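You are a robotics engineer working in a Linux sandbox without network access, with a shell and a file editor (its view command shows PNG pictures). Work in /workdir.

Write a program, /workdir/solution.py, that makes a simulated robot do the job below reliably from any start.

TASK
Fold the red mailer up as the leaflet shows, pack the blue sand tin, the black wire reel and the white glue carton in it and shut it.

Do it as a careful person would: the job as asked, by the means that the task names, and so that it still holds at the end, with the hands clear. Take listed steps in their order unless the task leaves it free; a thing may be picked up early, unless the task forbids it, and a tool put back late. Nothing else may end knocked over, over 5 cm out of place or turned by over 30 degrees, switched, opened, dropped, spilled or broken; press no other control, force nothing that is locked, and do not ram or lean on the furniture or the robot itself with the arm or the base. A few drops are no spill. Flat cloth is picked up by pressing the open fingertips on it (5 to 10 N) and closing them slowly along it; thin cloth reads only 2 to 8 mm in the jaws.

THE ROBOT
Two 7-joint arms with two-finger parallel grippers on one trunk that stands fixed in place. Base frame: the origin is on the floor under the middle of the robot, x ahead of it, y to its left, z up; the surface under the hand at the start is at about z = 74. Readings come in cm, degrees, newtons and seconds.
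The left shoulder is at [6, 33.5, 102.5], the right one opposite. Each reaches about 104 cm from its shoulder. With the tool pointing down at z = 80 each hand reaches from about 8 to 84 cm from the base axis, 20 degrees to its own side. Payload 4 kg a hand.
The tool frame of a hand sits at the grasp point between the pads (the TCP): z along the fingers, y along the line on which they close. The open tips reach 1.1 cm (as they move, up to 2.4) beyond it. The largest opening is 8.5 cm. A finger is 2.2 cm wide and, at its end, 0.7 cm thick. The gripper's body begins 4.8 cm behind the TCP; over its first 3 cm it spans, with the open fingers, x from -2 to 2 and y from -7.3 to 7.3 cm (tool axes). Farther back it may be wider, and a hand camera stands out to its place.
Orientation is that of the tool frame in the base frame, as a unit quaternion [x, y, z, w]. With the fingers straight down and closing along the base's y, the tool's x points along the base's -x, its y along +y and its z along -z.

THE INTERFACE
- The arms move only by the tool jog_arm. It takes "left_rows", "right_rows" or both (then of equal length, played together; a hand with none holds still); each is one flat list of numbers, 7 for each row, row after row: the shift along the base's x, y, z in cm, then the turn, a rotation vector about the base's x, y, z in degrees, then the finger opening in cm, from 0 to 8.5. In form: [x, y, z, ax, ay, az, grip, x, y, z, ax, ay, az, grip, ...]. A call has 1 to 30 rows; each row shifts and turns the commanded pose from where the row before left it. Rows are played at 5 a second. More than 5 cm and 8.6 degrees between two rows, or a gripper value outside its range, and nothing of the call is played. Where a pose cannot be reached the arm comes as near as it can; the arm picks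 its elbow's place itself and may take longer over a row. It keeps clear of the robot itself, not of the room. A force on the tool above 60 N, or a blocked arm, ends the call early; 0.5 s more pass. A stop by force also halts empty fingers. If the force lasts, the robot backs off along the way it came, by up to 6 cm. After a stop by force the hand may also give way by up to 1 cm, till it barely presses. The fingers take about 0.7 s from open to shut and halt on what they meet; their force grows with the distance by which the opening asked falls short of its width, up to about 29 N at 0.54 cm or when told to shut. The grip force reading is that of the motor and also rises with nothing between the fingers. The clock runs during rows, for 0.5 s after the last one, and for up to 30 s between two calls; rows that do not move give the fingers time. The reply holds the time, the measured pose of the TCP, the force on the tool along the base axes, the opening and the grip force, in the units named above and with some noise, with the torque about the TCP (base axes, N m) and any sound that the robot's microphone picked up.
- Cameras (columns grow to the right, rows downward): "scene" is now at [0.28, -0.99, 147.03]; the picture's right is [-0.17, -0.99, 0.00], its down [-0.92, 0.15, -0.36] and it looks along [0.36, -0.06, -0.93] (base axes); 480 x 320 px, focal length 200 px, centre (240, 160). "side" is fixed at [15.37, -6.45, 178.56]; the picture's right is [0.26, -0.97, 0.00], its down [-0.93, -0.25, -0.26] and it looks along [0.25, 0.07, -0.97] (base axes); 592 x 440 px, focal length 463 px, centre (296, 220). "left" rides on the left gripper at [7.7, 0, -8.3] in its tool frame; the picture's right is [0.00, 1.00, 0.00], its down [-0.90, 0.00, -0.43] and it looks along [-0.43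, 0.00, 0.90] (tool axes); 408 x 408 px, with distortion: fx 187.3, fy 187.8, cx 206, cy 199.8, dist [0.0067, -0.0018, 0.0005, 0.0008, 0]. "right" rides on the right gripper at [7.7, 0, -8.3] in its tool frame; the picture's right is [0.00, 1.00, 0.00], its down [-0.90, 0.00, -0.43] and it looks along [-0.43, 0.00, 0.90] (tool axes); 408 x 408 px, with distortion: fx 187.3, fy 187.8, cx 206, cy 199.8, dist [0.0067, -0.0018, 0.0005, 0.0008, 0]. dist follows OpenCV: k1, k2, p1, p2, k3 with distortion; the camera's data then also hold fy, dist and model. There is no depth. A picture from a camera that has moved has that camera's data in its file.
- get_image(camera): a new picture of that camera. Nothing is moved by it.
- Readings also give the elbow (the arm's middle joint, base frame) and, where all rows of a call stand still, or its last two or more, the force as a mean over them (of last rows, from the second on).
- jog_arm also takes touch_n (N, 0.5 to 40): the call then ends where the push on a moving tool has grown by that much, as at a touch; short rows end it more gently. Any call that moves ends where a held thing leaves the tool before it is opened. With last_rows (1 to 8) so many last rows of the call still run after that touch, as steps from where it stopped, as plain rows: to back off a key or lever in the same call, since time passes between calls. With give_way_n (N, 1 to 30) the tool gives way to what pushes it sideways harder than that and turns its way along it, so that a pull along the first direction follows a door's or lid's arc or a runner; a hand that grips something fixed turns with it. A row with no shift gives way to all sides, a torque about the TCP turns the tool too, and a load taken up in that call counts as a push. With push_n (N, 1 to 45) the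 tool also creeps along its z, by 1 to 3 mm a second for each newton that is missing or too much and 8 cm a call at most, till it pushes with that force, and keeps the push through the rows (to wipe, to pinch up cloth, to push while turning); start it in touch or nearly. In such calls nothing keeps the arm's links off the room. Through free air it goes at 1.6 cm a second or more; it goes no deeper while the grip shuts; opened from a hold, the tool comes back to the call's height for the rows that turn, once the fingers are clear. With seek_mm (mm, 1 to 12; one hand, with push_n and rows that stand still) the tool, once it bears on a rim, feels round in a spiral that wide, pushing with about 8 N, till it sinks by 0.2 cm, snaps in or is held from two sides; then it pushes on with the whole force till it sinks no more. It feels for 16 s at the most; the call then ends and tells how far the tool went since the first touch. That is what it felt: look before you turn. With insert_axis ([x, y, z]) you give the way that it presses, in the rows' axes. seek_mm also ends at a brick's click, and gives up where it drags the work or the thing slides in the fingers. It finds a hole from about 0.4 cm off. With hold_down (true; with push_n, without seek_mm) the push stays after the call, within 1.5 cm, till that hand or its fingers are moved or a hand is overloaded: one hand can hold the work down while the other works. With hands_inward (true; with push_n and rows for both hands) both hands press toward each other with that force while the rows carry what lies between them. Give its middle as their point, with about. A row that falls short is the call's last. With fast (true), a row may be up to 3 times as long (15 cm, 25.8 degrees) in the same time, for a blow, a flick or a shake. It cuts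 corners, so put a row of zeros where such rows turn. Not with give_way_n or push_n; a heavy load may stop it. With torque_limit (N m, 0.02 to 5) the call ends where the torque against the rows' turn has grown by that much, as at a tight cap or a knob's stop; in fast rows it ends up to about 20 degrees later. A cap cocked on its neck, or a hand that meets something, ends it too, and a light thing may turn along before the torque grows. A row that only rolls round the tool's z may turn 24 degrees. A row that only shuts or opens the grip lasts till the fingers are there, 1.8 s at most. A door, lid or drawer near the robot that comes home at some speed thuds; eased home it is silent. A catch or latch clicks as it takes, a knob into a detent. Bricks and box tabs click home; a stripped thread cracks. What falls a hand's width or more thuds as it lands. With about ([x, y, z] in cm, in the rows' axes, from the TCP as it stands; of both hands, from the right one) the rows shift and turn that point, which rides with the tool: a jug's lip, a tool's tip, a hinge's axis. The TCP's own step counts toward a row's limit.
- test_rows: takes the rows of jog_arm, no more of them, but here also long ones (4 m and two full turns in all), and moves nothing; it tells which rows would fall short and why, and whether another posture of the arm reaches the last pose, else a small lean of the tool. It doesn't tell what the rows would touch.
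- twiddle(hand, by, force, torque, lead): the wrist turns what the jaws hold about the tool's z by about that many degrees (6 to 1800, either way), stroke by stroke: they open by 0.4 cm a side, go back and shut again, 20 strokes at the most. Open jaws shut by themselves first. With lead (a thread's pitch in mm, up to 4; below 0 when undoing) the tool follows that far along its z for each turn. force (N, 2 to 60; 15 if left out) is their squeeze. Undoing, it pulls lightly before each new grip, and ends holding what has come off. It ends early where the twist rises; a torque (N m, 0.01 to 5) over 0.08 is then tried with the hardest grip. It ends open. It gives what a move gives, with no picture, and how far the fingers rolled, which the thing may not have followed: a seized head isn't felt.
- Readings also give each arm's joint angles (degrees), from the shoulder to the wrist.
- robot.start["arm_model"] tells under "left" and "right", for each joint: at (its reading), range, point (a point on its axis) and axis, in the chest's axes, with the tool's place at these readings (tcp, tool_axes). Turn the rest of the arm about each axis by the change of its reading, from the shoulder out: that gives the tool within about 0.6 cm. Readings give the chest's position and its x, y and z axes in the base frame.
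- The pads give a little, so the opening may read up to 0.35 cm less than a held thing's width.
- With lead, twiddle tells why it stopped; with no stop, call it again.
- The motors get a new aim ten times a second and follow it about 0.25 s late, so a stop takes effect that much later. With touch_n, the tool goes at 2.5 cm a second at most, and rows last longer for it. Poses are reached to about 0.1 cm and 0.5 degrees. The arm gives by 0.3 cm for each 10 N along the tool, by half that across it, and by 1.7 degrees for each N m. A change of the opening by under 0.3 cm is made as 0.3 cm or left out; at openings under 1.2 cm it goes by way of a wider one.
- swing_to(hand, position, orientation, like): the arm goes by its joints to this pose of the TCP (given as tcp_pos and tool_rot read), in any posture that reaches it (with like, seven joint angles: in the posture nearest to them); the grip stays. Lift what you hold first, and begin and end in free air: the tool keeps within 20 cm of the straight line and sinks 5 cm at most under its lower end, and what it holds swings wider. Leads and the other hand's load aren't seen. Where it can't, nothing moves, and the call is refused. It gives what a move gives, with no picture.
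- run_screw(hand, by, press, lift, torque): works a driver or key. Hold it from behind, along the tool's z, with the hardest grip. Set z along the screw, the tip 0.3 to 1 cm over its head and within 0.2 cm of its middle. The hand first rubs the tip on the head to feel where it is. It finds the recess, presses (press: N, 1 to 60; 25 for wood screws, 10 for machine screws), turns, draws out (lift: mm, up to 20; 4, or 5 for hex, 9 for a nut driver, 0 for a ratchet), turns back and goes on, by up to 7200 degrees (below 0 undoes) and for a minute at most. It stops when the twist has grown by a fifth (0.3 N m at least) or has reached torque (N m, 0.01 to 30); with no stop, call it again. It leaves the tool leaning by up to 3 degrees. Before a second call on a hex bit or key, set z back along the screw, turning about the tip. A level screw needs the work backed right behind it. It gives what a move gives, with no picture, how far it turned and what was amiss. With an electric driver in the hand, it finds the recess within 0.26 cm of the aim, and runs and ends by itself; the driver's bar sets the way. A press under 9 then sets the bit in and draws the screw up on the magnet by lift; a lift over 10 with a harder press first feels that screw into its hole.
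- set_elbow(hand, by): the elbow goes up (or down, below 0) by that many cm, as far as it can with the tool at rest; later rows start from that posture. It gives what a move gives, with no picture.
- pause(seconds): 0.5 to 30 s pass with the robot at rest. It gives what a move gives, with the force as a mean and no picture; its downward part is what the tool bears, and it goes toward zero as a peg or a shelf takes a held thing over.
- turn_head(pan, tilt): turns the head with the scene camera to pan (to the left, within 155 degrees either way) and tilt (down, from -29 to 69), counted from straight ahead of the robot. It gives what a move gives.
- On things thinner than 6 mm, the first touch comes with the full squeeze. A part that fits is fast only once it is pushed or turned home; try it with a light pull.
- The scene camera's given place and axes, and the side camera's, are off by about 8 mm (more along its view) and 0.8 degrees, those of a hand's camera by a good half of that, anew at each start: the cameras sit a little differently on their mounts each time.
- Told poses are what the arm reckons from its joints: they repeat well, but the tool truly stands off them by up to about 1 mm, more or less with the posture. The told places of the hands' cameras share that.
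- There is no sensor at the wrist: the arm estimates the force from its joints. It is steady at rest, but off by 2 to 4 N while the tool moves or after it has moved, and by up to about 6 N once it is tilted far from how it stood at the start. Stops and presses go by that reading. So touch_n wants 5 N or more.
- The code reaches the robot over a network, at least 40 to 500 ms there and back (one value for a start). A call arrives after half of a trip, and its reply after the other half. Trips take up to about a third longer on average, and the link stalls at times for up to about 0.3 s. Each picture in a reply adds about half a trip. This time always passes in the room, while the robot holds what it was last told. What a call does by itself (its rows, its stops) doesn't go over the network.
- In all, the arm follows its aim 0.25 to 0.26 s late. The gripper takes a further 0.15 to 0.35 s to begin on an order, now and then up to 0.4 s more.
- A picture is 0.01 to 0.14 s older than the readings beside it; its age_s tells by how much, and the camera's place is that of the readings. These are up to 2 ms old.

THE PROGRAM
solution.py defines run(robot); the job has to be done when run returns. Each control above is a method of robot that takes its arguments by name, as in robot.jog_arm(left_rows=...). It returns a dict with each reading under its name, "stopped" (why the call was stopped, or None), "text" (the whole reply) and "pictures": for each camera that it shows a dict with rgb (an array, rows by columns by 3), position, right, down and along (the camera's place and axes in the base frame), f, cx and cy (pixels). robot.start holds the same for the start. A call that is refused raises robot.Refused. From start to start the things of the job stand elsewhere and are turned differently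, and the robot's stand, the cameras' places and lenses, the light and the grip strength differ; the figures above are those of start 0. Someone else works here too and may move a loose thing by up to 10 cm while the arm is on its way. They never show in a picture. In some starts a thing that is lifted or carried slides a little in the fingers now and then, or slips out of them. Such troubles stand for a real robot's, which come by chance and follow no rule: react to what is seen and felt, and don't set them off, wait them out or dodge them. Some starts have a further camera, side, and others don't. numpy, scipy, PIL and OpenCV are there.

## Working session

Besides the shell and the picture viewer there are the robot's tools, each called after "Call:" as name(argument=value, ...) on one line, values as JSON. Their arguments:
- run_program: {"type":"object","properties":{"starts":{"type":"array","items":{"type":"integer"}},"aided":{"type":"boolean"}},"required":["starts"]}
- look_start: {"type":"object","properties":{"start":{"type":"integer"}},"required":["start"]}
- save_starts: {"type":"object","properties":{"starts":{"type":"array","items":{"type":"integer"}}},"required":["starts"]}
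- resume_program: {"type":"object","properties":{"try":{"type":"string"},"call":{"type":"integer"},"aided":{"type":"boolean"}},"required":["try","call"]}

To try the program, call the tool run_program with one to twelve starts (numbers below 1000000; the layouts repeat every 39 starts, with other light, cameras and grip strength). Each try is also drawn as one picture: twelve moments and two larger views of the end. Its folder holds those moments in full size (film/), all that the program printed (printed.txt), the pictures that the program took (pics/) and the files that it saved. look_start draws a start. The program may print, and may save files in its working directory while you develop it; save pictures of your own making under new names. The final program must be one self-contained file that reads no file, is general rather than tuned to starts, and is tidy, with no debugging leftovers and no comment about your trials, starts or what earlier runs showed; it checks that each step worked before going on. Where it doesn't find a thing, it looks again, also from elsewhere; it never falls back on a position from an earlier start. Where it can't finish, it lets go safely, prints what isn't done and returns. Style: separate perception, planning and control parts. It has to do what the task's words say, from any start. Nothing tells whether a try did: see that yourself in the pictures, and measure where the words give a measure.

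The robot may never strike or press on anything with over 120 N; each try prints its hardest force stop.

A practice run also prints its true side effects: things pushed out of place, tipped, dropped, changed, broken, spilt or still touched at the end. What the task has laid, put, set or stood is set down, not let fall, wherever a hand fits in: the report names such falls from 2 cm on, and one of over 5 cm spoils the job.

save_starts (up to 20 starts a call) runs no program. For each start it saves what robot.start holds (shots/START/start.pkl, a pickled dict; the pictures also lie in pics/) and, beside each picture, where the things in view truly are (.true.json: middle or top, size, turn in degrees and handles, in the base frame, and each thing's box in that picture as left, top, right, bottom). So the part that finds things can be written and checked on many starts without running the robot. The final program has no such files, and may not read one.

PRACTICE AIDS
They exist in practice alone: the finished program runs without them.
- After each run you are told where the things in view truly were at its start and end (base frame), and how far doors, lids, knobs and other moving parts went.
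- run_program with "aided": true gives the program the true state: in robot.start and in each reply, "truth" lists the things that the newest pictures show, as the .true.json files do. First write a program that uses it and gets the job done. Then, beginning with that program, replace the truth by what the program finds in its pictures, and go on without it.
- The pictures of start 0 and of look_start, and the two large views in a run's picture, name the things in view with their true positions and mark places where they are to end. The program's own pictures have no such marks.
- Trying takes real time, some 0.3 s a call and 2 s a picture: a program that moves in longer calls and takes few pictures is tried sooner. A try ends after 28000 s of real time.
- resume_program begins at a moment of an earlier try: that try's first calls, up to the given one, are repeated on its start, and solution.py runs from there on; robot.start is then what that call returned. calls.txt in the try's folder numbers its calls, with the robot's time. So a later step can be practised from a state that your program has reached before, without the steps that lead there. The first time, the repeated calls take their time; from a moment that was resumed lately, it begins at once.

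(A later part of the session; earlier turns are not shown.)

```bash
cd /workdir; cat loc.py; cat sim.py
```

```text
"""loc.py START FIRST LAST [v] [noise=..] [seed=..] [film=t0,dt,az,el,dist] : run steps in the replica, with snapshots at step starts."""
import sys,pickle,os,time,copy,numpy as np,mujoco
from sim import Sim
no,first,last=map(int,sys.argv[1:4]); O=dict(a.split('=') if '=' in a else (a,1) for a in sys.argv[4:])
G={'__name__':'sol'}; exec(''.join(open(f'src/{n}.py').read() for n in('a_head','b_see','c_plan','d_control','e_job','z_dev')),G)
G['VERBOSE'][0]='v' in O; G['NOISE'][0]=float(O.get('noise',0)); G['_rng']=np.random.default_rng(int(O.get('seed',0))); G['LOCAL'][0]=True
sim=Sim(no,**{k:float(O[k]) for k in('mu','ty','keep') if k in O}); t0=time.time(); G['_note'](sim.start); job=G['Job'](sim); G['JOB'].append(job)
KEYS=('rest','D','cmd','g','ga','q','gq','fg')
def save(i):
    os.makedirs('/tmp/snap',exist_ok=True)
    pickle.dump((sim.d,sim.m.qpos_spring.copy(),{k:getattr(sim,k) for k in KEYS},job.mailer,job.room and tuple(job.room),{h:tuple(p) for h,p in job.arms.aims.items()}),open(f'/tmp/snap/{no}_{i}.pkl','wb'))
if first:
    d,sp,K,job.mailer,room,aims=pickle.load(open(f'/tmp/snap/{no}_{first}.pkl','rb')); sim.d=d; sim.m.qpos_spring[:]=sp; sim.__dict__.update(K)
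    job.room=G['Room'](*room); job.arms.aims={h:G['Pose'](*p) for h,p in aims.items()}; job.arms.call('pause',seconds=0.5); job.inspect(); job.arms.clicks=0
    for k in('x','y','heading'): job.mailer[k]+=float(O.get(k,0))
if 'film' in O: a=[float(x) for x in O['film'].split(',')]; sim.every=[a[0],a[1]]; sim.view=a[2:] or None
if 'trace' in O:
    ta,tb,dt=map(float,O['trace'].split(',')); _t=sim.tick; nxt=[ta]
    def tick():
        _t()
        if nxt[0]<=sim.d.time<=tb:
            nxt[0]+=dt; B=sim.d.body('base'); M=B.xmat.reshape(3,3); out=f'{sim.d.time:.1f}'
            for h in sim.H: p,R=sim.pose(h); out+=f" {G['fm']((p+R.apply([0,0,G['tip_reach'](max(0,sim.width(h)))])-B.xpos*100)@M+[0,0,.14],1)}F{G['fm'](sim.force(h)@M,0)}"
            print(out,*[f"{G['_ab'](n)}={np.degrees(sim.d.qpos[a]):.0f}" for n,a in zip(sim.names,sim.Q) if G['_ab'](n) in O.get('folds','').split(',')])
    sim.tick=tick
try:
    for i,(what,step) in list(enumerate(job.steps()))[first:last+1]:
        print(f'[{i}] {what} t={sim.d.time:.0f}'); step()
        if 'nosave' not in O and not G['NOISE'][0]: save(i+1)
except G['Trouble'] as e: print('STOPPED',e)
sim.save_film(); print('real',round(time.time()-t0),'sim',round(sim.d.time),'fmax',round(sim.fmax))
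"""Local replica of the robot and the mailer (for path design only)."""
import numpy as np, mujoco, pickle, json, glob, cv2, copy
from scipy.spatial.transform import Rotation as Rot
from PIL import Image
exec(open('/workdir/arm.py').read().split("if __name__")[0])
T=0.28
def rect(x0,x1,y0,y1): return [(x0,y0),(x1,y0),(x1,y1),(x0,y1)]
def mir(P,sx=1,sy=1): return [(x*sx,y*sy) for x,y in P]
EAR=[(5.98,9),(11.27,9),(11.27,11.8),(9.7,14.15),(5.98,14.15)]
WING=[(11.8,8.21),(12.4,9.7),(13.7,11.3),(15.2,12.4),(16.8,13.1),(20.1,13.1),(21.75,8.21)]
TUCK=[(22.42,-7.65),(26,-7.65),(27.05,-7.2),(27.5,-6.1),(27.5,6.1),(27.05,7.2),(26,7.65),(22.42,7.65)]
PAN={'base':(None,rect(-5.65,5.65,-9.33,9.33),None,None,0),
 'front wall':('base',rect(-11.42,-5.65,-9,9),(-5.65,0),(0,1,0),18),
 'back wall':('base',rect(5.65,11.46,-9,9),(5.65,0),(0,-1,0),18),
 'lid':('back wall',rect(11.46,22.42,-8.21,8.21),(11.46,0),(0,-1,0),16.4),
 'tuck flap':('lid',TUCK,(22.42,0),(0,-1,0),15.3)}
for n,s in(('left',1),('right',-1)):
    PAN[n+' front ear']=('front wall',mir(EAR,-1,s),(-8.6,9*s),(s,0,0),5.3)
    PAN[n+' back ear']=('back wall',mir(EAR,1,s),(8.6,9*s),(s,0,0),5.3)
    PAN[n+' lid wing']=('lid',mir(WING,1,s),(16.8,8.21*s),(s,0,0),9.9)
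    PAN[n+' outer wall']=('base',mir(rect(-5.65,5.65,9.33,15.13),1,s),(0,9.33*s),(s,0,0),11.3)
    PAN[n+' wall top']=(n+' outer wall',mir(rect(-5.3,5.3,15.13,15.8),1,s),(0,15.13*s),(s,0,0),11)
    PAN[n+' inner wall']=(n+' wall top',mir([(-5.3,15.8),(5.3,15.8),(5.05,21.35),(-5.05,21.35)],1,s),(0,15.8*s),(s,0,0),10.6)
def S(v,k=.01): return ' '.join(f'{x*k:.6g}' for x in np.ravel(v))
def prism(P,a,b,axis):
    return [np.insert(np.array(p,float),axis,c) for p in P for c in (a,b)]
def truth0(s):
    D={}
    for f in glob.glob(f'/workdir/shots/{s}/pics/*.true.json'):
        for t in json.load(open(f))['things']: D[t['name']]=t
    return D
class Refused(Exception): pass
class Sim:
    Refused=Refused
    def __init__(s,no,mu=0.33,ty=0.0105,keep=0.495,lag=0.25,pose=None,seed=0):
        s.no=no; s.s0=pickle.load(open(f'/workdir/shots/{no%39}/start.pkl','rb')); D=truth0(no%39); s.keep=keep; s.lag=lag
        c=D['red mailer']['centre']; psi=D['red mailer']['yaw']+90; s.E=E=json.load(open('/workdir/edges.json'))[str(no%39)]
        if pose: c=pose[:2]; psi=pose[2]
        meshes=[]
        def mesh(V): meshes.append(f'<mesh name="m{len(meshes)}" vertex="{S(V)}"/>'); return f'm{len(meshes)-1}'
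        def body(n):
            par,P,h,ax,L=PAN[n]; P=np.array(P,float); A=abs(cv2.contourArea(P.astype(np.float32))); m=max(A*0.045e-3,1e-3)
            col=f'rgba="0.72 0.16 0.15 1" friction="{mu}" priority="2" mass="{m}" solref="0.004 1" solimp="0.98 0.995 0.001" name="{n}"'
            if len(P)==4: lo,hi=P.min(0),P.max(0); lo=lo+(0.12 if 'inner' in n else 0)*np.array([1,0]); hi=hi-(0.12 if 'inner' in n else 0)*np.array([1,0]); g=f'<geom type="box" pos="{S([*(lo+hi)/2,0])}" size="{S([*(hi-lo)/2,T/2])}" {col}/>'
            else: g=f'<geom type="mesh" mesh="{mesh(prism(P,-T/2,T/2,2))}" {col}/>'
            if par: j=f'<body name="{n}"><joint name="{n}" pos="{S([*h,0])}" axis="{S(ax,1)}" armature="2e-5" damping="{2e-4*L}" frictionloss="{0.115*ty*L}" solreffriction="0.004 1" solimpfriction="0.999 0.9999 0.001" range="-100 178"/>'
            else: j=f'<body name="base" pos="{S([c[0],c[1],74+T/2])}" euler="0 0 {psi}"><freejoint/>'
            return j+g+''.join(body(k) for k,v in PAN.items() if v[0]==n)+'</body>'
        blank=body('base')
        fol=mesh(prism([(-1.95,3.7),(-1.45,3.7),(-1.25,1.2),(-1.95,1.2)],-0.8,0.8,0)); fol2=mesh(prism([(-2.35,1.3),(-1.15,1.35),(0.5,0.35),(0.4,-0.45),(-2.2,0.1)],-1.35,1.35,0))
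        link=mesh(prism([(-.45,.4),(.45,-.4),(4.1,4.1),(3.3,4.75)],-1.95,1.95,0)); coup=mesh(prism([(4.9,-.97),(5.5,-.9),(5.6,3.6),(3.9,4.0),(1.7,-.6)],-1.35,1.35,0))
        def hand(h,bit):
            dark=f'rgba="0.05 0.05 0.05 1" contype="{bit}" conaffinity="{7-bit}" mass="0.001" friction="0.7" priority="1" solref="0.004 1" solimp="0.95 0.99 0.001"'
            f=''
            for k in(0,1):
                f+=f'''<body pos="0 0 -0.1384" euler="0 0 {180*k}"><body pos="0 0.0132 0.0609" gravcomp="1"><joint name="{h}a{k}" axis="1 0 0" armature="0.003" damping="0.15" range="-1 47"/>
                <geom name="{h} link{k}" type="mesh" mesh="{link}" {dark}/>
                <body pos="0 0.055 0.0375" gravcomp="1"><joint name="{h}b{k}" pos="0 -0.018 0.0065" axis="1 0 0" armature="0.003"/>
                <geom name="{h} pad{k}" type="box" pos="0 -0.0225 0.03227" size="0.011 0.003 0.01875" {dark.replace('0.05 0.05 0.05','0.2 0.2 0.2')}/>
                <geom name="{h} prong{k}" type="mesh" mesh="{fol}" {dark}/><geom name="{h} knuckle{k}" type="mesh" mesh="{fol2}" {dark}/>
                <geom name="{h} coupler{k}" type="box" pos="0 0.004 -0.018" euler="12 0 0" size="0.0135 0.005 0.02" {dark}/></body></body></body>'''
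            return f'''<body name="{h}" gravcomp="1"><inertial pos="0 0 0" mass="3" diaginertia=".02 .02 .02"/>
            {''.join(f'<joint name="{h}{i}" type="slide" axis="{S(np.eye(3)[i],1)}" stiffness="1500" damping="160"/>' for i in range(3))}<joint name="{h}r" type="ball" stiffness="34" damping="3"/>
            <body gravcomp="1"><geom name="{h} palm" type="cylinder" pos="0 0 -0.105" size="0.0375 0.041" {dark}/><geom name="{h} driver" type="box" pos="0 0 -0.076" size="0.0135 0.062 0.012" {dark}/>
            <geom name="{h} camera" type="box" pos="0.081 0 -0.100" euler="0 -25 0" size="0.021 0.021 0.013" {dark}/><geom name="{h} mount" type="box" pos="0.05 0 -0.135" size="0.04 0.02 0.01" {dark}/>
            <geom name="{h} wrist" type="capsule" fromto="0 0 -0.19 0 0 -0.31" size="0.047" {dark.replace('0.05 0.05 0.05','0.85 0.85 0.85')}/></body>{f}</body>'''
        b=D.get('refill goods board')
        if b is None:
            tt=[D.get(k) for k in('blue sand tin','black wire reel','white glue carton')]; t=next((x for x in tt if x),None); b={'centre':[c[0],-25],'yaw':t['yaw'] if t else 90}
        ya=np.radians(b['yaw']); u=np.array([-np.sin(ya),np.cos(ya)]); bc=np.array(b['centre'][:2])
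        goods=f'<body name="refill goods board" pos="{S([*bc,74.5])}" euler="0 0 {b["yaw"]}"><freejoint/><geom name="board" type="box" size=".05 .11 .005" mass=".15" rgba=".7 .55 .35 1"/></body>'
        for n,o,g,hh in(('blue sand tin',-7.3,'type="cylinder" size=".025 .0155" mass=".1" rgba=".1 .2 .6 1"',1.55),('black wire reel',.3,'type="cylinder" size=".024 .013" mass=".06" rgba=".08 .08 .08 1"',1.3),('white glue carton',7.4,'type="box" size=".033 .016 .013" mass=".04" rgba=".9 .9 .88 1"',1.3)):
            goods+=f'<body name="{n}" pos="{S([*(bc+o*u),75+hh])}" euler="0 0 {b["yaw"]}"><freejoint/><geom name="{n}" {g} friction=".6" solref=".004 1"/></body>'
        eq=''.join(f'<joint joint1="{h}a0" joint2="{h}a1" solref=".004 1" solimp=".99 .999 .001"/>'+''.join(f'<joint joint1="{h}b{k}" joint2="{h}a{k}" polycoef="0 -1 0 0 0" solref=".004 1" solimp=".99 .999 .001"/>' for k in(0,1)) for h in('left','right'))
        eq+=''.join(f'<connect name="{n}" body1="{n} inner wall" body2="base" anchor="{S([0,21.35*y,0])}" active="false" solref=".004 1" solimp=".98 .995 .001"/>' for n,y in(('left',1),('right',-1)))
        hs=hand('left',2)+hand('right',4)
        xml=f'''<mujoco><option timestep="0.002" integrator="implicitfast" cone="elliptic" impratio="10"/><asset>{''.join(meshes)}</asset>
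        <worldbody><geom name="table" type="box" pos="{S([E+40,20,72])}" size=".4 .7 .02" friction="{mu}" solref=".004 1" solimp=".98 .995 .001" rgba=".25 .42 .33 1"/><geom name="floor" type="plane" size="3 3 1" rgba=".6 .52 .42 1"/>
        <geom name="leaflet" type="box" pos="{S([E+55.5,12,87])}" euler="0 36 0" size=".002 .21 .16" rgba=".9 .9 .9 1"/>{blank}{goods}{hs}</worldbody><equality>{eq}</equality></mujoco>'''
        s.m=m=mujoco.MjModel.from_xml_string(xml); s.d=d=mujoco.MjData(m)
        for n,y in(('left',1),('right',-1)): m.equality(n).data[3:6]=[0,0.0866*y,0.0025]
        s.names=[n for n in PAN if n!='base']; s.J=np.array([m.joint(n).id for n in s.names]); s.Q=m.jnt_qposadr[s.J]
        s.ty=np.array([PAN[n][4]*ty for n in s.names]); s.rest=np.zeros(len(s.J)); s.D=np.zeros(len(s.J))
        s.H=('left','right'); s.cmd={}; s.g={}; s.ga={}; s.q={}; s.arm={}; s.gq={}
        for h in s.H:
            s.cmd[h]=(np.array(s.s0[h+'_tcp_pos']),Rot.from_quat(s.s0[h+'_tool_rot'])); s.g[h]=s.ga[h]=8.5; s.gq[h]=[]; s.q[h]=np.array(s.s0[h+'_joint angles']); s.arm[h]=ArmModel(s.s0,h)
            s.aim(h,*s.cmd[h],True)
        s.adr={h:(m.joint(h+'0').qposadr[0],m.joint(h+'a0').qposadr[0],m.joint(h+'a0').dofadr[0],m.joint(h+'a1').dofadr[0]) for h in s.H}
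        s.touch={}; s.film=[]; s.calls=0; s.fg={h:0 for h in s.H}; s.warn=set(); s.fmax=0; s.click=False; s.every=None; s.view=None
        mujoco.mj_forward(m,d); s.run(0.1); s.start=s.reply(); s.start['arm_model']=s.s0['arm_model']; s.start['pictures']=s.s0['pictures']
    def aim(s,h,p,R,jump=False):
        a=s.m.joint(h+'0').qposadr[0]; v=np.r_[p/100,R.as_quat(scalar_first=True)]; s.m.qpos_spring[a:a+7]=v
        if jump: s.d.qpos[a:a+7]=v
    def width(s,h):
        a=s.d.qpos[s.adr[h][1]]; return 2*(1.32+3.7*np.cos(a)-4.4*np.sin(a)-0.75)
    def pose(s,h):
        a=s.adr[h][0]; return s.d.qpos[a:a+3]*100,Rot.from_quat(s.d.qpos[a+3:a+7],scalar_first=True)
    def force(s,h):
        a=s.adr[h][0]; v=s.m.joint(h+'0').dofadr[0]; return s.d.qfrc_constraint[v:v+3].copy()
    def tick(s):
        m,d=s.m,s.d; th=np.degrees(d.qpos[s.Q]); s.D=np.maximum(s.D,abs(th)); sb=np.maximum(13,8+s.keep*s.D)
        s.rest=np.clip(s.rest,th-sb,th+sb); s.rest+=(np.clip(s.rest,th-0.85*sb,th+0.85*sb)-s.rest)*0.01/3.5*(s.D>17); m.qpos_spring[s.Q]=np.radians(s.rest); m.jnt_stiffness[s.J]=s.ty*np.interp(s.D,[14,25],[1.3,1])/np.radians(sb)
        for h in s.H:
            while s.gq[h] and s.gq[h][0][0]<=d.time: s.ga[h]=s.gq[h].pop(0)[1]
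            f=np.clip((s.width(h)-(s.ga[h] if s.ga[h]>0.01 else -1))*54,-29,29); s.fg[h]=f
            v=d.qvel[s.adr[h][2]]; d.qfrc_applied[list(s.adr[h][2:])]=f*0.052-np.clip(v-np.clip(v,-1.1,1.1),-.5,.5)*1.0
        mujoco.mj_step(m,d,5)
        for n,y in(('left',1),('right',-1)):
            e=m.equality(n).id
            if not d.eq_active[e]:
                b=d.body(n+' inner wall'); B=d.body('base'); p=B.xmat.reshape(3,3).T@(b.xpos+b.xmat.reshape(3,3)@[0,.2135*y,0]-B.xpos)*100
                if abs(p[1]*y-8.66)<0.2 and p[2]<0.45: d.eq_active[e]=1; s.click=True
        if s.every and d.time>=s.every[0]: s.every[0]+=s.every[1]; s.snap()
    def note(s):
        for c in s.d.contact:
            a,b=s.m.geom(c.geom1).name,s.m.geom(c.geom2).name
            ha,hb=(x.split()[-1].rstrip('01') in('pad','prong','knuckle','link','coupler','palm','driver','camera','mount','wrist') for x in(a,b))
            if hb and not ha: a,b,ha,hb=b,a,hb,ha
            if ha and not(a.split()[-1][:3]=='pad' and not hb): s.touch[a.rstrip('01')+'~'+b]=1
            elif not ha and ('leaflet' in(a,b) or('board' in(a,b) and (a in PAN or b in PAN))): s.touch[a+'~'+b]=1
    def run(s,t):
        for _ in range(int(round(t/0.01))): s.tick()
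    def ik(s,h,p,R):
        A=s.arm[h]; q,e,el=A.solve(s.q[h],p,R,n=12); j=(q-s.q[h]+180)%360-180; q=s.q[h]+j; s.q[h]=q
        if e>0.3: s.warn.add(f'{h} unreachable')
        for i in np.where((q<A.lim[:,0]+5)|(q>A.lim[:,1]-5))[0]: s.warn.add(f'{h} joint{i+1} limit')
        if abs(j).max()>25: s.warn.add(f'{h} joint jump')
        if h=='right' and el[1]<-42: s.warn.add(f'right elbow {el[1]//2*2:.0f}')
        if el[2]<90: s.warn.add(h+' elbow low')
        return el
    def jog_arm(s,left_rows=None,right_rows=None,touch_n=None,**kw):
        rows={h:np.reshape(r,(-1,7)) for h,r in(('left',left_rows),('right',right_rows)) if r is not None}; n=len(next(iter(rows.values()))); stop=None
        for r in rows.values():
            if n>30 or np.linalg.norm(r[:,:3],axis=1).max()>5.001 or np.linalg.norm(r[:,3:6],axis=1).max()>8.6 or r[:,6].min()<0 or r[:,6].max()>8.5: raise Refused('rows')
        s.run(0.15); F0={h:s.force(h) for h in rows}
        for i in range(n):
            N=20 if not touch_n else max(20,int(max(np.linalg.norm(r[i,:3]) for r in rows.values())/2.5*100))
            if all(not r[i,:6].any() for r in rows.values()): N=max(N,*[int(abs(r[i,6]-s.g[h])/8.5*70+s.lag*100) if r[i,6]!=s.g[h] else 0 for h,r in rows.items()])
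            for h,r in rows.items():
                if r[i,6]!=s.g[h]: s.gq[h].append((s.d.time+s.lag,r[i,6])); s.g[h]=r[i,6]
            for k in range(1,N+1):
                if k%2==0:
                    for h,r in rows.items(): s.aim(h,s.cmd[h][0]+r[i,:3]*k/N,Rot.from_rotvec(r[i,3:6]*k/N,degrees=True)*s.cmd[h][1])
                s.tick()
                if k%5==0:
                    for h,r in rows.items():
                        F=s.force(h); s.fmax=max(s.fmax,np.linalg.norm(F)); u=r[i,:3]/(np.linalg.norm(r[i,:3])+1e-9)
                        if np.linalg.norm(F)>60: stop=f'{h}: the force on the tool passed its limit'
                        if touch_n and -(F-F0[h])@u>touch_n: stop=f'{h}: the force changed by as much as was asked'
                    if stop: break
            s.note()
            if stop:
                stop=f'stopped in row {i+1} ({stop})'
                s.run(0.1)
                for h in s.H: s.cmd[h]=(s.pose(h)[0].copy(),s.pose(h)[1]); s.aim(h,*s.cmd[h])
                break
            for h,r in rows.items(): s.cmd[h]=(s.cmd[h][0]+r[i,:3],Rot.from_rotvec(r[i,3:6],degrees=True)*s.cmd[h][1]); s.ik(h,*s.cmd[h])
        s.run(0.5); return s.reply(stop)
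    def pause(s,seconds): s.run(min(seconds,6)); return s.reply()
    def preset(s,A,latched=()):
        for i,n in enumerate(s.names):
            for k,(a,D) in A.items():
                if n==k or n.endswith(' '+k): s.d.qpos[s.Q[i]]=np.radians(a); s.rest[i]=a if len(str(k)) else a; s.D[i]=D
        for n in latched: s.d.eq_active[s.m.equality(n).id]=1
        mujoco.mj_forward(s.m,s.d)
    def set_elbow(s,hand,by):
        q,e,el=s.arm[hand].solve(s.q[hand],*s.cmd[hand],np.array([0,0,1.]),100); s.q[hand]=q; s.run(.3); return s.reply()
    def turn_head(s,pan,tilt): return s.reply()
    def swing_to(s,hand,position,orientation,like=None):
        p=np.array(position); R=Rot.from_quat(orientation); s.q[hand]=s.arm[hand].solve(like,p,R)[0]; s.cmd[hand]=(p,R); s.aim(hand,p,R,True); s.run(.3); return s.reply()
    def truth(s):
        out=[]; d=s.d
        for n in('base','blue sand tin','black wire reel','white glue carton','refill goods board'):
            b=d.body(n); M=b.xmat.reshape(3,3); out.append(dict(name='red mailer' if n=='base' else n,centre=list(np.round(b.xpos*100,1)),yaw=round(np.degrees(np.arctan2(M[1,0],M[0,0])))-(90 if n=='base' else 0),tilt=round(np.degrees(np.arccos(min(1,M[2,2]))))))
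        return out+[dict(name='red mailer '+n,now=round(float(np.degrees(d.qpos[a])),1)) for n,a in zip(s.names,s.Q)]
    def reply(s,stop=None):
        s.calls+=1; txt=[]
        if s.touch: txt.append('touch: '+', '.join(s.touch))
        if s.warn: txt.append('WARN: '+', '.join(s.warn))
        if s.click: txt.append('heard: click, click')
        r=dict(t=s.d.time,stopped=stop,text='\n'.join(txt or['t:']),truth=s.truth(),pictures={}); s.touch={}; s.warn=set(); s.click=False
        for k in('chest position','chest axes','head pan, tilt'): r[k]=s.s0[k]
        for h in s.H:
            p,R=s.pose(h); F=list(s.force(h)); r.update({h+'_tcp_pos':list(p),h+'_tool_rot':list(R.as_quat()),h+'_contact_force':F,h+'_mean force':F,h+'_gripper_width':max(0,s.width(h)),h+'_gripper_force':max(0,s.fg[h]),h+'_joint angles':list(s.q[h]),h+'_elbow':list(s.arm[h].fk(s.q[h])[2][3])})
        return r
    def render(s,c,W,H,skip=()):
        u,v=np.meshgrid(np.arange(W)+.5,np.arange(H)+.5); V=np.array(c['along'])+((u-c['cx'])/c['f'])[...,None]*c['right']+((v-c['cy'])/c['f'])[...,None]*c['down']
        V=V.reshape(-1,3); V/=np.linalg.norm(V,axis=1)[:,None]; n=len(V); gid=np.zeros(n,np.int32); dist=np.zeros(n); N=np.zeros(3*n)
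        for g in skip: s.m.geom(g).group=5
        mujoco.mj_multiRay(s.m,s.d,np.array(c['position'])/100,V.ravel(),np.array([1,1,1,1,1,0],np.uint8),1,-1,gid,dist,N,n,10.0)
        for g in skip: s.m.geom(g).group=0
        N=N.reshape(-1,3); col=s.m.geom_rgba[gid,:3]; sh=0.62+0.25*N@[-.35,.3,.89]+0.2*abs((N*V).sum(1))
        im=np.where(gid[:,None]<0,.7,col*sh[:,None]).reshape(H,W,3); return (np.clip(im,0,1)*255).astype(np.uint8),gid.reshape(H,W)
    def get_image(s,camera):
        r=s.reply()
        if camera in s.H:
            p,R=s.pose(camera); c=dict(position=list(p+R.apply([7.7,0,-8.3])),right=R.apply([0,1,0]),down=R.apply([-.902,0,-.432]),along=R.apply([-.432,0,.902]),f=187.5,cx=204,cy=204); W=H=408
        else: c={k:v for k,v in s.s0['pictures'][camera].items() if k!='rgb'}; H,W=s.s0['pictures'][camera]['rgb'].shape[:2]
        c['rgb']=s.render(c,W,H,[camera+' camera',camera+' mount'] if camera in s.H else ())[0]; r['pictures']={camera:c}; return r
    def snap(s,az=None,el=None,dist=None,W=360,H=280):
        az0,el0,d0=s.view or(200,25,40); az=az0 if az is None else az; el=el0 if el is None else el; dist=dist or d0
        B=s.d.body('base'); M=B.xmat.reshape(3,3); az=np.radians(az)+np.arctan2(M[1,0],M[0,0]); el=np.radians(el); al=-np.array([np.cos(az)*np.cos(el),np.sin(az)*np.cos(el),np.sin(el)])
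        r=np.cross(al,[0,0,1]); r/=np.linalg.norm(r); c=dict(position=B.xpos*100+[0,0,dist*0.27]-al*dist*2,along=al,right=r,down=np.cross(al,r),f=W*2,cx=W/2,cy=H/2)
        im,g=s.render(c,W,H,['leaflet']); im=(255*(im/255)**.7).astype(np.uint8); e=(g!=np.roll(g,1,0))|(g!=np.roll(g,1,1)); im[e]//=2
        im=np.ascontiguousarray(im); cv2.putText(im,f'{s.d.time:.1f}',(3,14),0,.45,(255,255,0)); s.film.append(im)
    def save_film(s,out="/workdir/v/a.png",cols=4,last=12):
        F=s.film[:last]
        if not F: return
        F=F+[F[0]*0]*(-len(F)%cols); Image.fromarray(np.vstack([np.hstack(F[i:i+cols]) for i in range(0,len(F),cols)])).save(out)
if __name__=='__main__':
    import sys,time
    t=time.time(); sim=Sim(int(sys.argv[1])); G={'__name__':'sol'}; exec(open('/workdir/solution.py').read(),G)
    if 'PRESET' in G: sim=Sim(int(sys.argv[1]),**G.get('SIMKW',{})); sim.preset(*G['PRESET']); sim.run(.5); sim.start=dict(sim.start,**{k:v for k,v in sim.reply().items() if k=='truth'})
    if len(sys.argv)>2: a=[float(x) for x in sys.argv[2].split(',')]; sim.every=[a[0],a[1]]; sim.view=a[2:] or None
    try: G['run'](sim)
    finally: sim.save_film(); print('real',round(time.time()-t),'sim',round(sim.d.time),'fmax',round(sim.fmax))
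```

```bash
cd /workdir; cat lay.py | head -30; python3 lay.py | head -42; for n in 34 22; do echo == $n; grep -v -e elbow -e 'WARN' /tmp/lo/$n.txt | cut -c1-170 | tail -32; grep -c elbow /tmp/lo/$n.txt; done
```

```text
import json,numpy as np,pickle
from sim import truth0
E=json.load(open('edges.json'))
for s in range(39):
    D=truth0(s); m=D['red mailer']; b=D.get('refill goods board'); l=D.get('mailer leaflet')
    st=pickle.load(open(f'shots/{s}/start.pkl','rb'))
    o=f"{s:2d} E={E[str(s)]:.0f} box({m['centre'][0]:.0f},{m['centre'][1]:.0f},{m['yaw']+90:.0f})"
    if b:
        a=np.radians(b['yaw']); ym=b['centre'][1]+5*abs(np.sin(a))+11*abs(np.cos(a)); o+=f" board({b['centre'][0]:.0f},{b['centre'][1]:.0f},{b['yaw']:.0f}) ymax={ym:.0f}"
    if l: o+=f" leaf({l['centre'][0]:.0f},{l['centre'][1]:.0f},{l.get('yaw')})"
    print(o,'side' if 'side' in st['pictures'] else '',np.round(st['chest position']).astype(int))
 0 E=20 box(34,18,22) board(34,-25,176) ymax=-14 leaf(76,20,-92.0) side [  0   0 102]
 1 E=38 box(50,18,18) board(54,-22,-174) ymax=-10 side [  0   0 102]
 2 E=50 box(63,14,4) side [  0   0 102]
 3 E=29 box(43,3,-8) board(44,-28,-63) ymax=-19 side [  0   0 102]
 4 E=30 box(42,12,-33) board(43,-25,-144) ymax=-13 side [  0   0 102]
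 5 E=49 box(60,14,13) board(66,-23,93) ymax=-18 side [  0   0 102]
 6 E=42 box(52,14,-9) board(63,-25,170) ymax=-13 side [  0   0 102]
 7 E=39 box(50,17,-15) side [  0   0 102]
 8 E=20 box(30,5,0) leaf(76,11,-90.0) side [  0   0 102]
 9 E=26 box(36,6,-11) leaf(81,8,-89.0) side [  0   0 102]
10 E=24 box(39,12,20) board(38,-17,64) ymax=-8 side [  0   0 102]
11 E=20 box(34,13,18) board(39,-17,-88) ymax=-12 leaf(75,13,-91.0) side [  0   0 102]
12 E=29 box(45,14,17) board(41,-22,152) ymax=-10 side [  0   0 102]
13 E=19 box(32,16,-2) board(33,-20,178) ymax=-9 leaf(76,13,-91.0) side [  0   0 102]
14 E=28 box(44,16,4) board(42,-21,173) ymax=-10 side [  0   0 102]
15 E=40 box(53,12,20) board(49,-23,-174) ymax=-11 side [  0   0 102]
16 E=24 box(40,1,23) side [  0   0 102]
17 E=38 box(52,8,-30) side [  0   0 102]
18 E=29 box(43,19,-5) board(45,-26,100) ymax=-19 side [  0   0 102]
19 E=24 box(39,13,-35) board(43,-26,140) ymax=-15 side [  0   0 102]
20 E=26 box(40,8,-5) board(44,-32,-14) ymax=-20 side [  0   0 102]
21 E=29 box(45,12,19) board(44,-20,98) ymax=-13 side [  0   0 102]
22 E=20 box(33,15,6) board(37,-15,-67) ymax=-6 leaf(75,10,-90.0) side [  0   0 102]
23 E=29 box(45,16,11) side [  0   0 102]
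24 E=40 box(53,14,-24) board(49,-22,-178) ymax=-11 side [  0   0 102]
25 E=30 box(45,18,20) board(40,-24,-158) ymax=-12 side [  0   0 102]
26 E=19 box(35,17,5) board(34,-16,94) ymax=-11 leaf(75,14,-90.0) side [  0   0 102]
27 E=28 box(44,11,-34) board(53,-22,-179) ymax=-11 side [  0   0 102]
28 E=50 box(62,15,-14) board(64,-22,144) ymax=-11 side [  0   0 102]
29 E=19 box(34,10,-16) leaf(76,11,-87.0) side [  0   0 102]
30 E=28 box(40,4,5) board(48,-25,-96) ymax=-19 side [  0   0 102]
31 E=20 box(33,9,-4) board(35,-20,78) ymax=-13 leaf(76,14,-91.0) side [  0   0 102]
32 E=40 box(49,17,-8) board(63,-22,-13) ymax=-10 side [  0   0 102]
33 E=24 box(36,19,-22) board(41,-21,176) ymax=-10 leaf(80,14,-90.0) side [  0   0 102]
34 E=51 box(63,10,-26) board(67,-25,8) ymax=-14 side [  0   0 102]
35 E=19 box(32,10,-33) board(37,-20,77) ymax=-12 side [  0   0 102]
36 E=25 box(35,-1,20) board(44,-30,88) ymax=-25 side [  0   0 102]
37 E=20 box(34,11,29) board(35,-19,-93) ymax=-14 side [  0   0 102]
38 E=40 box(55,11,6) board(54,-24,-40) ymax=-13 side [  0   0 102]
== 34
   t=284 touch: left prong~right inner wall
   t=305 heard: click, click
 see2 t=321 (56.3,11.5,180) q=1.00 rfe=89 rbe=89 row=89 rwt=92 riw=88
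[6] roll a side wall with the right hand t=321
   t=343 touch: right prong~left inner wall
   t=363 heard: click, click
 see2 t=380 (56.3,12.0,180) q=1.00 lfe=89 lbe=89 low=89 lwt=92 liw=88
[7] pack the blue sand tin t=380
 see2 t=396 (56.3,8.8,180) q=1.00 
 see2 t=425 (56.3,8.8,180) q=1.00 
[8] pack the black wire reel t=425
 see2 t=459 (56.3,8.8,180) q=1.00 
[9] pack the white glue carton t=459
 see2 t=491 (56.3,8.8,180) q=1.00 
[10] fold the tuck flap t=491
 see2 t=507 (56.2,11.9,180) q=1.00 
 see2 t=545 (56.2,11.7,180) q=1.00 tf=53
[11] fold a wing with the left hand t=545
 see2 t=581 (56.2,11.3,180) q=1.00 rlw=88
[12] fold a wing with the right hand t=581
 see2 t=626 (56.2,11.7,180) q=1.00 llw=88
[13] shut the lid t=626
 see2 t=644 (59.9,12.0,270) q=1.00 
 see2 t=682 (59.9,11.8,270) q=1.00 lid=77 tf=100
   t=724 STOP stopped in row 1 (left: the force on the tool passed its limit)
Backing off: stopped in row 1 (left: the force on the tool passed its limit)
 see2 t=730 (60.0,12.3,272) q=1.00 lid=77 tf=100
   t=772 STOP stopped in row 1 (left: the force on the tool passed its limit)
Backing off: stopped in row 1 (left: the force on the tool passed its limit)
 see2 t=778 (60.1,12.8,273) q=1.00 lid=77 tf=100
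STOPPED it did not work in 3 tries
real 70 sim 778 fmax 61
87
== 22
[0] find the mailer t=0
 room 20.0 66.0 -6.0 72.0
[1] fold the front wall up t=8
 see2 t=22 (32.6,15.4,6) q=1.00 fw=0
 see2 t=36 (32.5,15.4,6) q=1.00 fw=0
 see2 t=50 (32.5,15.4,6) q=1.00 fw=0
 see2 t=65 (32.4,15.4,6) q=1.00 fw=0
 see2 t=79 (32.3,15.4,6) q=1.00 fw=0
 see2 t=94 (32.3,15.4,6) q=1.00 fw=0
 see2 t=108 (32.2,15.3,6) q=1.00 fw=0
STOPPED it did not work in 7 tries
real 10 sim 108 fmax 59
1
```

```bash
cd /workdir; export OMP_NUM_THREADS=1; python3 loc.py 22 1 1 v nosave 2>&1 | head -12 | cut -c1-200; python3 loc.py 34 13 13 v nosave film=646,2,90,10,34 2>&1 | grep -v -e elbow -e WARN | head -24 | cut -c1-200; cat arm.py | head -40; grep -h -o 'WARN.*' /tmp/lo/34.txt | sort | uniq -c
```

```text
    0 t=9 L(1.8,17.1,28.6)F(0,0,0) R(-1.8,-17.1,28.6)F(0,0,0)
 see2 t=9 (32.6,15.4,6) q=1.00 
[1] fold the front wall up t=9
    0 t=12 R(-13.6,2.5,0.8)F(0,0,0) L(1.1,2.1,1.3)F(0,0,0)
    1 t=14 R(-13.6,2.5,-0.1)F(0,0,0) L(0.9,2.2,0.6)F(6,1,29)
    2 t=16 R(-13.5,2.5,-0.1)F(-40,0,-1) L(0.7,2.1,0.6)F(9,0,29)
    3 t=20 R(-9.4,2.5,4.2)F(0,0,0)
    4 t=22 R(-12.0,-5.0,14.0)F(0,0,0) L(0.5,2.1,10.5)F(0,0,0)
    0 t=23 L(1.8,17.1,28.6)F(0,0,0) R(-1.8,-17.1,28.6)F(0,0,0)
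 see2 t=23 (32.6,15.4,6) q=1.00 fw=0
    0 t=26 R(-13.6,2.5,0.8)F(0,0,0) L(1.1,2.1,1.3)F(0,0,0)
    1 t=28 R(-13.6,2.5,-0.1)F(0,0,0) L(0.9,2.2,0.6)F(6,1,29)
    0 t=627 L(0.0,-17.2,28.6)F(0,0,0) R(0.0,17.2,28.6)F(0,0,0) fw=89 bw=90 tf=49 lfe=89 lbe=89 llw=88 low=89 lwt=91 liw=89 rfe=89 rbe=89 rlw=86 row=89 rwt=91 riw=89
 see2 t=627 (56.2,11.7,180) q=1.00 fw=89 bw=90 tf=49 lfe=89 lbe=89 llw=88 low=89 lwt=91 liw=89 rfe=89 rbe=89 rlw=86 row=89 rwt=91 riw=89
[13] shut the lid t=627
    0 t=631 L(-5.7,0.0,8.5)F(0,0,0) R(-3.6,23.9,28.6)F(0,0,0)
    1 t=633 L(-5.6,0.0,4.7)F(0,0,0)
    2 t=635 L(-5.6,0.0,3.5)F(0,0,1)g0.26
    3 t=640 L(-3.6,-6.0,3.5)F(0,0,0)g0.26 box(-3.6,-0.3,90.0)
    4 t=642 L(-3.6,-6.0,4.5)F(0,0,0)
    5 t=644 L(-3.6,-9.3,26.5)F(0,0,0)
    0 t=645 L(-17.2,0.0,28.6)F(0,0,0) R(17.2,0.0,28.6)F(0,0,0) box(0.0,0.1,0.0)
 see2 t=645 (59.9,12.0,270) q=1.00 
    0 t=651 R(6.1,0.0,2.5)F(0,0,0)
    1 t=657 L(4.5,0.0,19.1)F(0,0,0)
    2 t=668 L(-3.5,0.0,7.5)F(-2,0,3) box(0.3,0.0,0.0) lid=73 tf=102
    3 t=671 L(-4.8,0.0,6.7)F(0,0,0)
    4 t=678 L(-5.0,0.0,6.0)F(2,0,25)g7.01 lid=78
    5 t=681 L(-5.1,0.0,12.2)F(0,0,0) R(20.5,0.0,15.7)F(0,0,0)
    0 t=683 L(-17.2,0.0,28.6)F(0,0,0) R(17.2,0.0,28.6)F(0,0,0)
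 see2 t=683 (59.9,11.8,270) q=1.00 lid=77 tf=100
    0 t=690 R(6.1,0.0,2.5)F(0,0,0) box(0.0,0.0,0.0)
    1 t=696 L(4.5,0.0,19.1)F(0,0,0)
    2 t=719 L(-3.1,0.0,8.8)F(3,0,22) box(-0.2,0.0,0.0)
    3 t=722 L(-5.3,0.0,8.6)F(-6,0,28) box(-0.9,0.0,0.0)
    4 t=725 L(-5.6,0.0,8.7)F(-1,0,3) box(-0.6,0.0,0.0)
class ArmModel:
    """Kinematics of one arm, from the joint axes that the robot tells."""
    def __init__(s,start,hand):
        m=start['arm_model'][hand]; C=np.array(start['chest axes'],float).T; c=np.array(start['chest position'],float)
        s.q0=np.array(m['at'],float); s.lim=np.array(m['range'],float)
        s.pt=np.array(m['point'])@C.T+c; s.ax=np.array(m['axis'])@C.T; s.ax/=np.linalg.norm(s.ax,axis=1)[:,None]
        s.tcp=C@np.array(m['tcp'])+c; s.R=Rot.from_matrix(C@np.array(m['tool_axes'],float).T).as_matrix()
        s.K=np.array([[[0,-z,y],[z,0,-x],[-y,x,0]] for x,y,z in s.ax]); s.K2=s.K@s.K
    def fk(s,q):
        a=np.radians(q-s.q0); E=np.eye(3)+np.sin(a)[:,None,None]*s.K+(1-np.cos(a))[:,None,None]*s.K2
        R=np.eye(3); t=np.zeros(3); P=np.empty((7,3)); A=np.empty((7,3))
        for i in range(7):
            P[i]=R@s.pt[i]+t; A[i]=R@s.ax[i]; R=R@E[i]; t=P[i]-R@s.pt[i]
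        return R@s.tcp+t,R@s.R,P,A
    def solve(s,q,p,R,elbow=None,n=60):
        q=np.array(q,float); Rm=R.as_matrix()
        for _ in range(n):
            t,M,P,A=s.fk(q); e=np.r_[(p-t)/30,Rot.from_matrix(Rm@M.T).as_rotvec()]
            J=np.r_[np.cross(A,t-P).T/30,A.T]; Ji=J.T@np.linalg.inv(J@J.T+1e-4*np.eye(6)); dq=Ji@e
            if elbow is not None:
                Je=np.cross(A,P[3]-P).T; Je[:,3:]=0; dq+=(np.eye(7)-Ji@J)@(Je.T@elbow)*0.01
            q+=np.degrees(dq*min(1,0.3/max(abs(dq).max(),1e-9)))
            if abs(dq).max()<1e-4: break
        t,M,P,A=s.fk(q)
        return (q+180)%360-180,np.linalg.norm(p-t)+30*Rot.from_matrix(Rm@M.T).magnitude(),P[3]
      1 WARN: left joint jump, left joint3 limit, left joint6 limit, left unreachable, left joint4 limit
      3 WARN: left joint4 limit
      1 WARN: left joint4 limit, left joint jump, left unreachable, left joint6 limit
     31 WARN: left joint4 limit, left joint3 limit
      8 WARN: left joint4 limit, left joint3 limit, left joint5 limit
      4 WARN: left joint4 limit, left joint3 limit, left joint6 limit
      1 WARN: left joint4 limit, left joint3 limit, left unreachable, left joint6 limit
      1 WARN: left joint4 limit, left joint6 limit
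      1 WARN: left joint4 limit, left unreachable, left joint6 limit
      2 WARN: left joint4 limit, right joint4 limit, left joint3 limit
      5 WARN: left joint4 limit, right joint4 limit, left joint3 limit, right joint3 limit
      1 WARN: right joint jump, right joint4 limit, right joint6 limit, right unreachable
     23 WARN: right joint4 limit
     33 WARN: right joint4 limit, right joint3 limit
     25 WARN: right joint4 limit, right joint5 limit, right joint3 limit
      1 WARN: right joint4 limit, right joint5 limit, right joint6 limit, right joint3 limit
      1 WARN: right joint4 limit, right joint6 limit
      1 WARN: right joint5 limit, right joint6 limit, right joint3 limit, right joint jump, right joint4 limit, right unreachable
```

```bash
cd /workdir; export OMP_NUM_THREADS=1; python3 loc.py 34 13 13 nosave film=657,1,90,5,26 trace=657,669,0.5 folds=lid,tf,llw,rlw,fw,bw 2>&1 | grep -v -e elbow -e WARN | head -32 | cut -c1-200
```

```text
 see2 t=627 (56.2,11.7,180) q=1.00 fw=89 bw=90 tf=49 lfe=89 lbe=89 llw=88 low=89 lwt=91 liw=89 rfe=89 rbe=89 rlw=86 row=89 rwt=91 riw=89
[13] shut the lid t=627
 see2 t=645 (59.9,12.0,270) q=1.00 
657.0 (4.5,0.0,19.1)F(0,0,0) (6.1,0.0,2.5)F(0,0,0) fw=89 bw=90 lid=0 tf=48 llw=86 rlw=84
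657.5 (4.3,0.0,18.3)F(0,0,0) (6.1,0.0,2.5)F(0,0,0) fw=89 bw=90 lid=1 tf=49 llw=86 rlw=84
658.0 (4.0,0.0,17.5)F(0,0,0) (6.1,0.0,2.5)F(0,0,0) fw=89 bw=90 lid=3 tf=56 llw=86 rlw=84
658.5 (3.7,0.0,16.9)F(0,0,2) (6.1,0.0,2.5)F(0,0,0) fw=89 bw=92 lid=4 tf=60 llw=86 rlw=84
659.0 (3.5,0.0,16.6)F(0,0,2) (6.1,0.0,2.5)F(0,0,0) fw=89 bw=92 lid=5 tf=69 llw=86 rlw=84
659.5 (3.3,0.0,16.2)F(0,0,3) (6.1,0.0,2.5)F(0,0,0) fw=89 bw=92 lid=6 tf=78 llw=86 rlw=84
660.0 (3.2,0.0,15.8)F(-1,0,4) (6.1,0.0,2.5)F(0,0,0) fw=89 bw=92 lid=6 tf=86 llw=86 rlw=84
660.5 (3.1,0.0,15.4)F(-1,0,5) (6.1,0.0,2.5)F(0,0,0) fw=89 bw=92 lid=6 tf=95 llw=86 rlw=84
661.0 (2.4,0.0,15.0)F(-1,0,5) (6.1,0.0,2.5)F(0,0,0) fw=89 bw=92 lid=10 tf=101 llw=86 rlw=84
661.5 (1.5,0.0,14.6)F(-1,0,4) (6.1,0.0,2.5)F(0,0,0) fw=89 bw=92 lid=12 tf=104 llw=86 rlw=84
662.0 (0.6,0.0,13.9)F(-1,0,5) (6.1,0.0,2.5)F(0,0,0) fw=89 bw=92 lid=18 tf=107 llw=86 rlw=84
662.5 (-0.4,0.0,13.0)F(-2,0,5) (6.1,0.0,2.5)F(0,0,0) fw=89 bw=92 lid=27 tf=110 llw=86 rlw=84
663.0 (-1.2,0.0,12.0)F(-2,0,5) (6.1,0.0,2.5)F(0,0,0) fw=89 bw=92 lid=35 tf=113 llw=86 rlw=86
663.5 (-1.3,0.0,11.9)F(-2,0,5) (6.1,0.0,2.5)F(0,0,0) fw=89 bw=92 lid=36 tf=114 llw=86 rlw=86
664.0 (-1.6,0.0,11.4)F(-2,0,4) (6.1,0.0,2.5)F(0,0,0) fw=89 bw=92 lid=40 tf=115 llw=87 rlw=87
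664.5 (-2.1,0.0,10.4)F(-3,0,5) (5.9,0.0,2.5)F(0,0,0) fw=89 bw=92 lid=48 tf=117 llw=87 rlw=87
665.0 (-2.5,0.0,9.6)F(-3,0,4) (5.9,0.0,2.5)F(1,0,0) fw=89 bw=92 lid=54 tf=118 llw=87 rlw=87
665.5 (-2.8,0.0,9.1)F(-3,0,4) (5.9,0.0,2.5)F(1,0,0) fw=89 bw=92 lid=59 tf=116 llw=87 rlw=87
666.0 (-3.1,0.0,8.5)F(-3,0,4) (5.9,0.0,2.5)F(1,0,0) fw=89 bw=92 lid=64 tf=113 llw=88 rlw=88
666.5 (-3.3,0.0,8.1)F(-2,0,3) (5.9,0.0,2.5)F(1,0,0) fw=89 bw=92 lid=67 tf=111 llw=88 rlw=88
667.0 (-3.6,0.0,7.7)F(-2,0,3) (5.9,0.0,2.5)F(1,0,0) fw=89 bw=92 lid=71 tf=106 llw=88 rlw=88
667.5 (-3.8,0.0,7.5)F(-2,0,3) (5.9,0.1,2.5)F(1,0,0) fw=89 bw=92 lid=73 tf=102 llw=88 rlw=88
668.0 (-3.8,0.0,7.5)F(-2,0,3) (5.9,0.1,2.5)F(1,0,0) fw=89 bw=92 lid=73 tf=102 llw=88 rlw=88
668.5 (-3.8,0.0,7.4)F(0,0,3) (5.9,0.1,2.5)F(1,0,0) fw=89 bw=92 lid=74 tf=102 llw=88 rlw=88
 see2 t=683 (59.9,11.8,270) q=1.00 lid=77 tf=100
Backing off: stopped in row 2 (left: the force on the tool passed its limit)
 see2 t=731 (60.0,12.3,272) q=1.00 lid=77 tf=100
Backing off: stopped in row 2 (left: the force on the tool passed its limit)
 see2 t=779 (60.1,12.8,274) q=1.00 lid=77 tf=100
```

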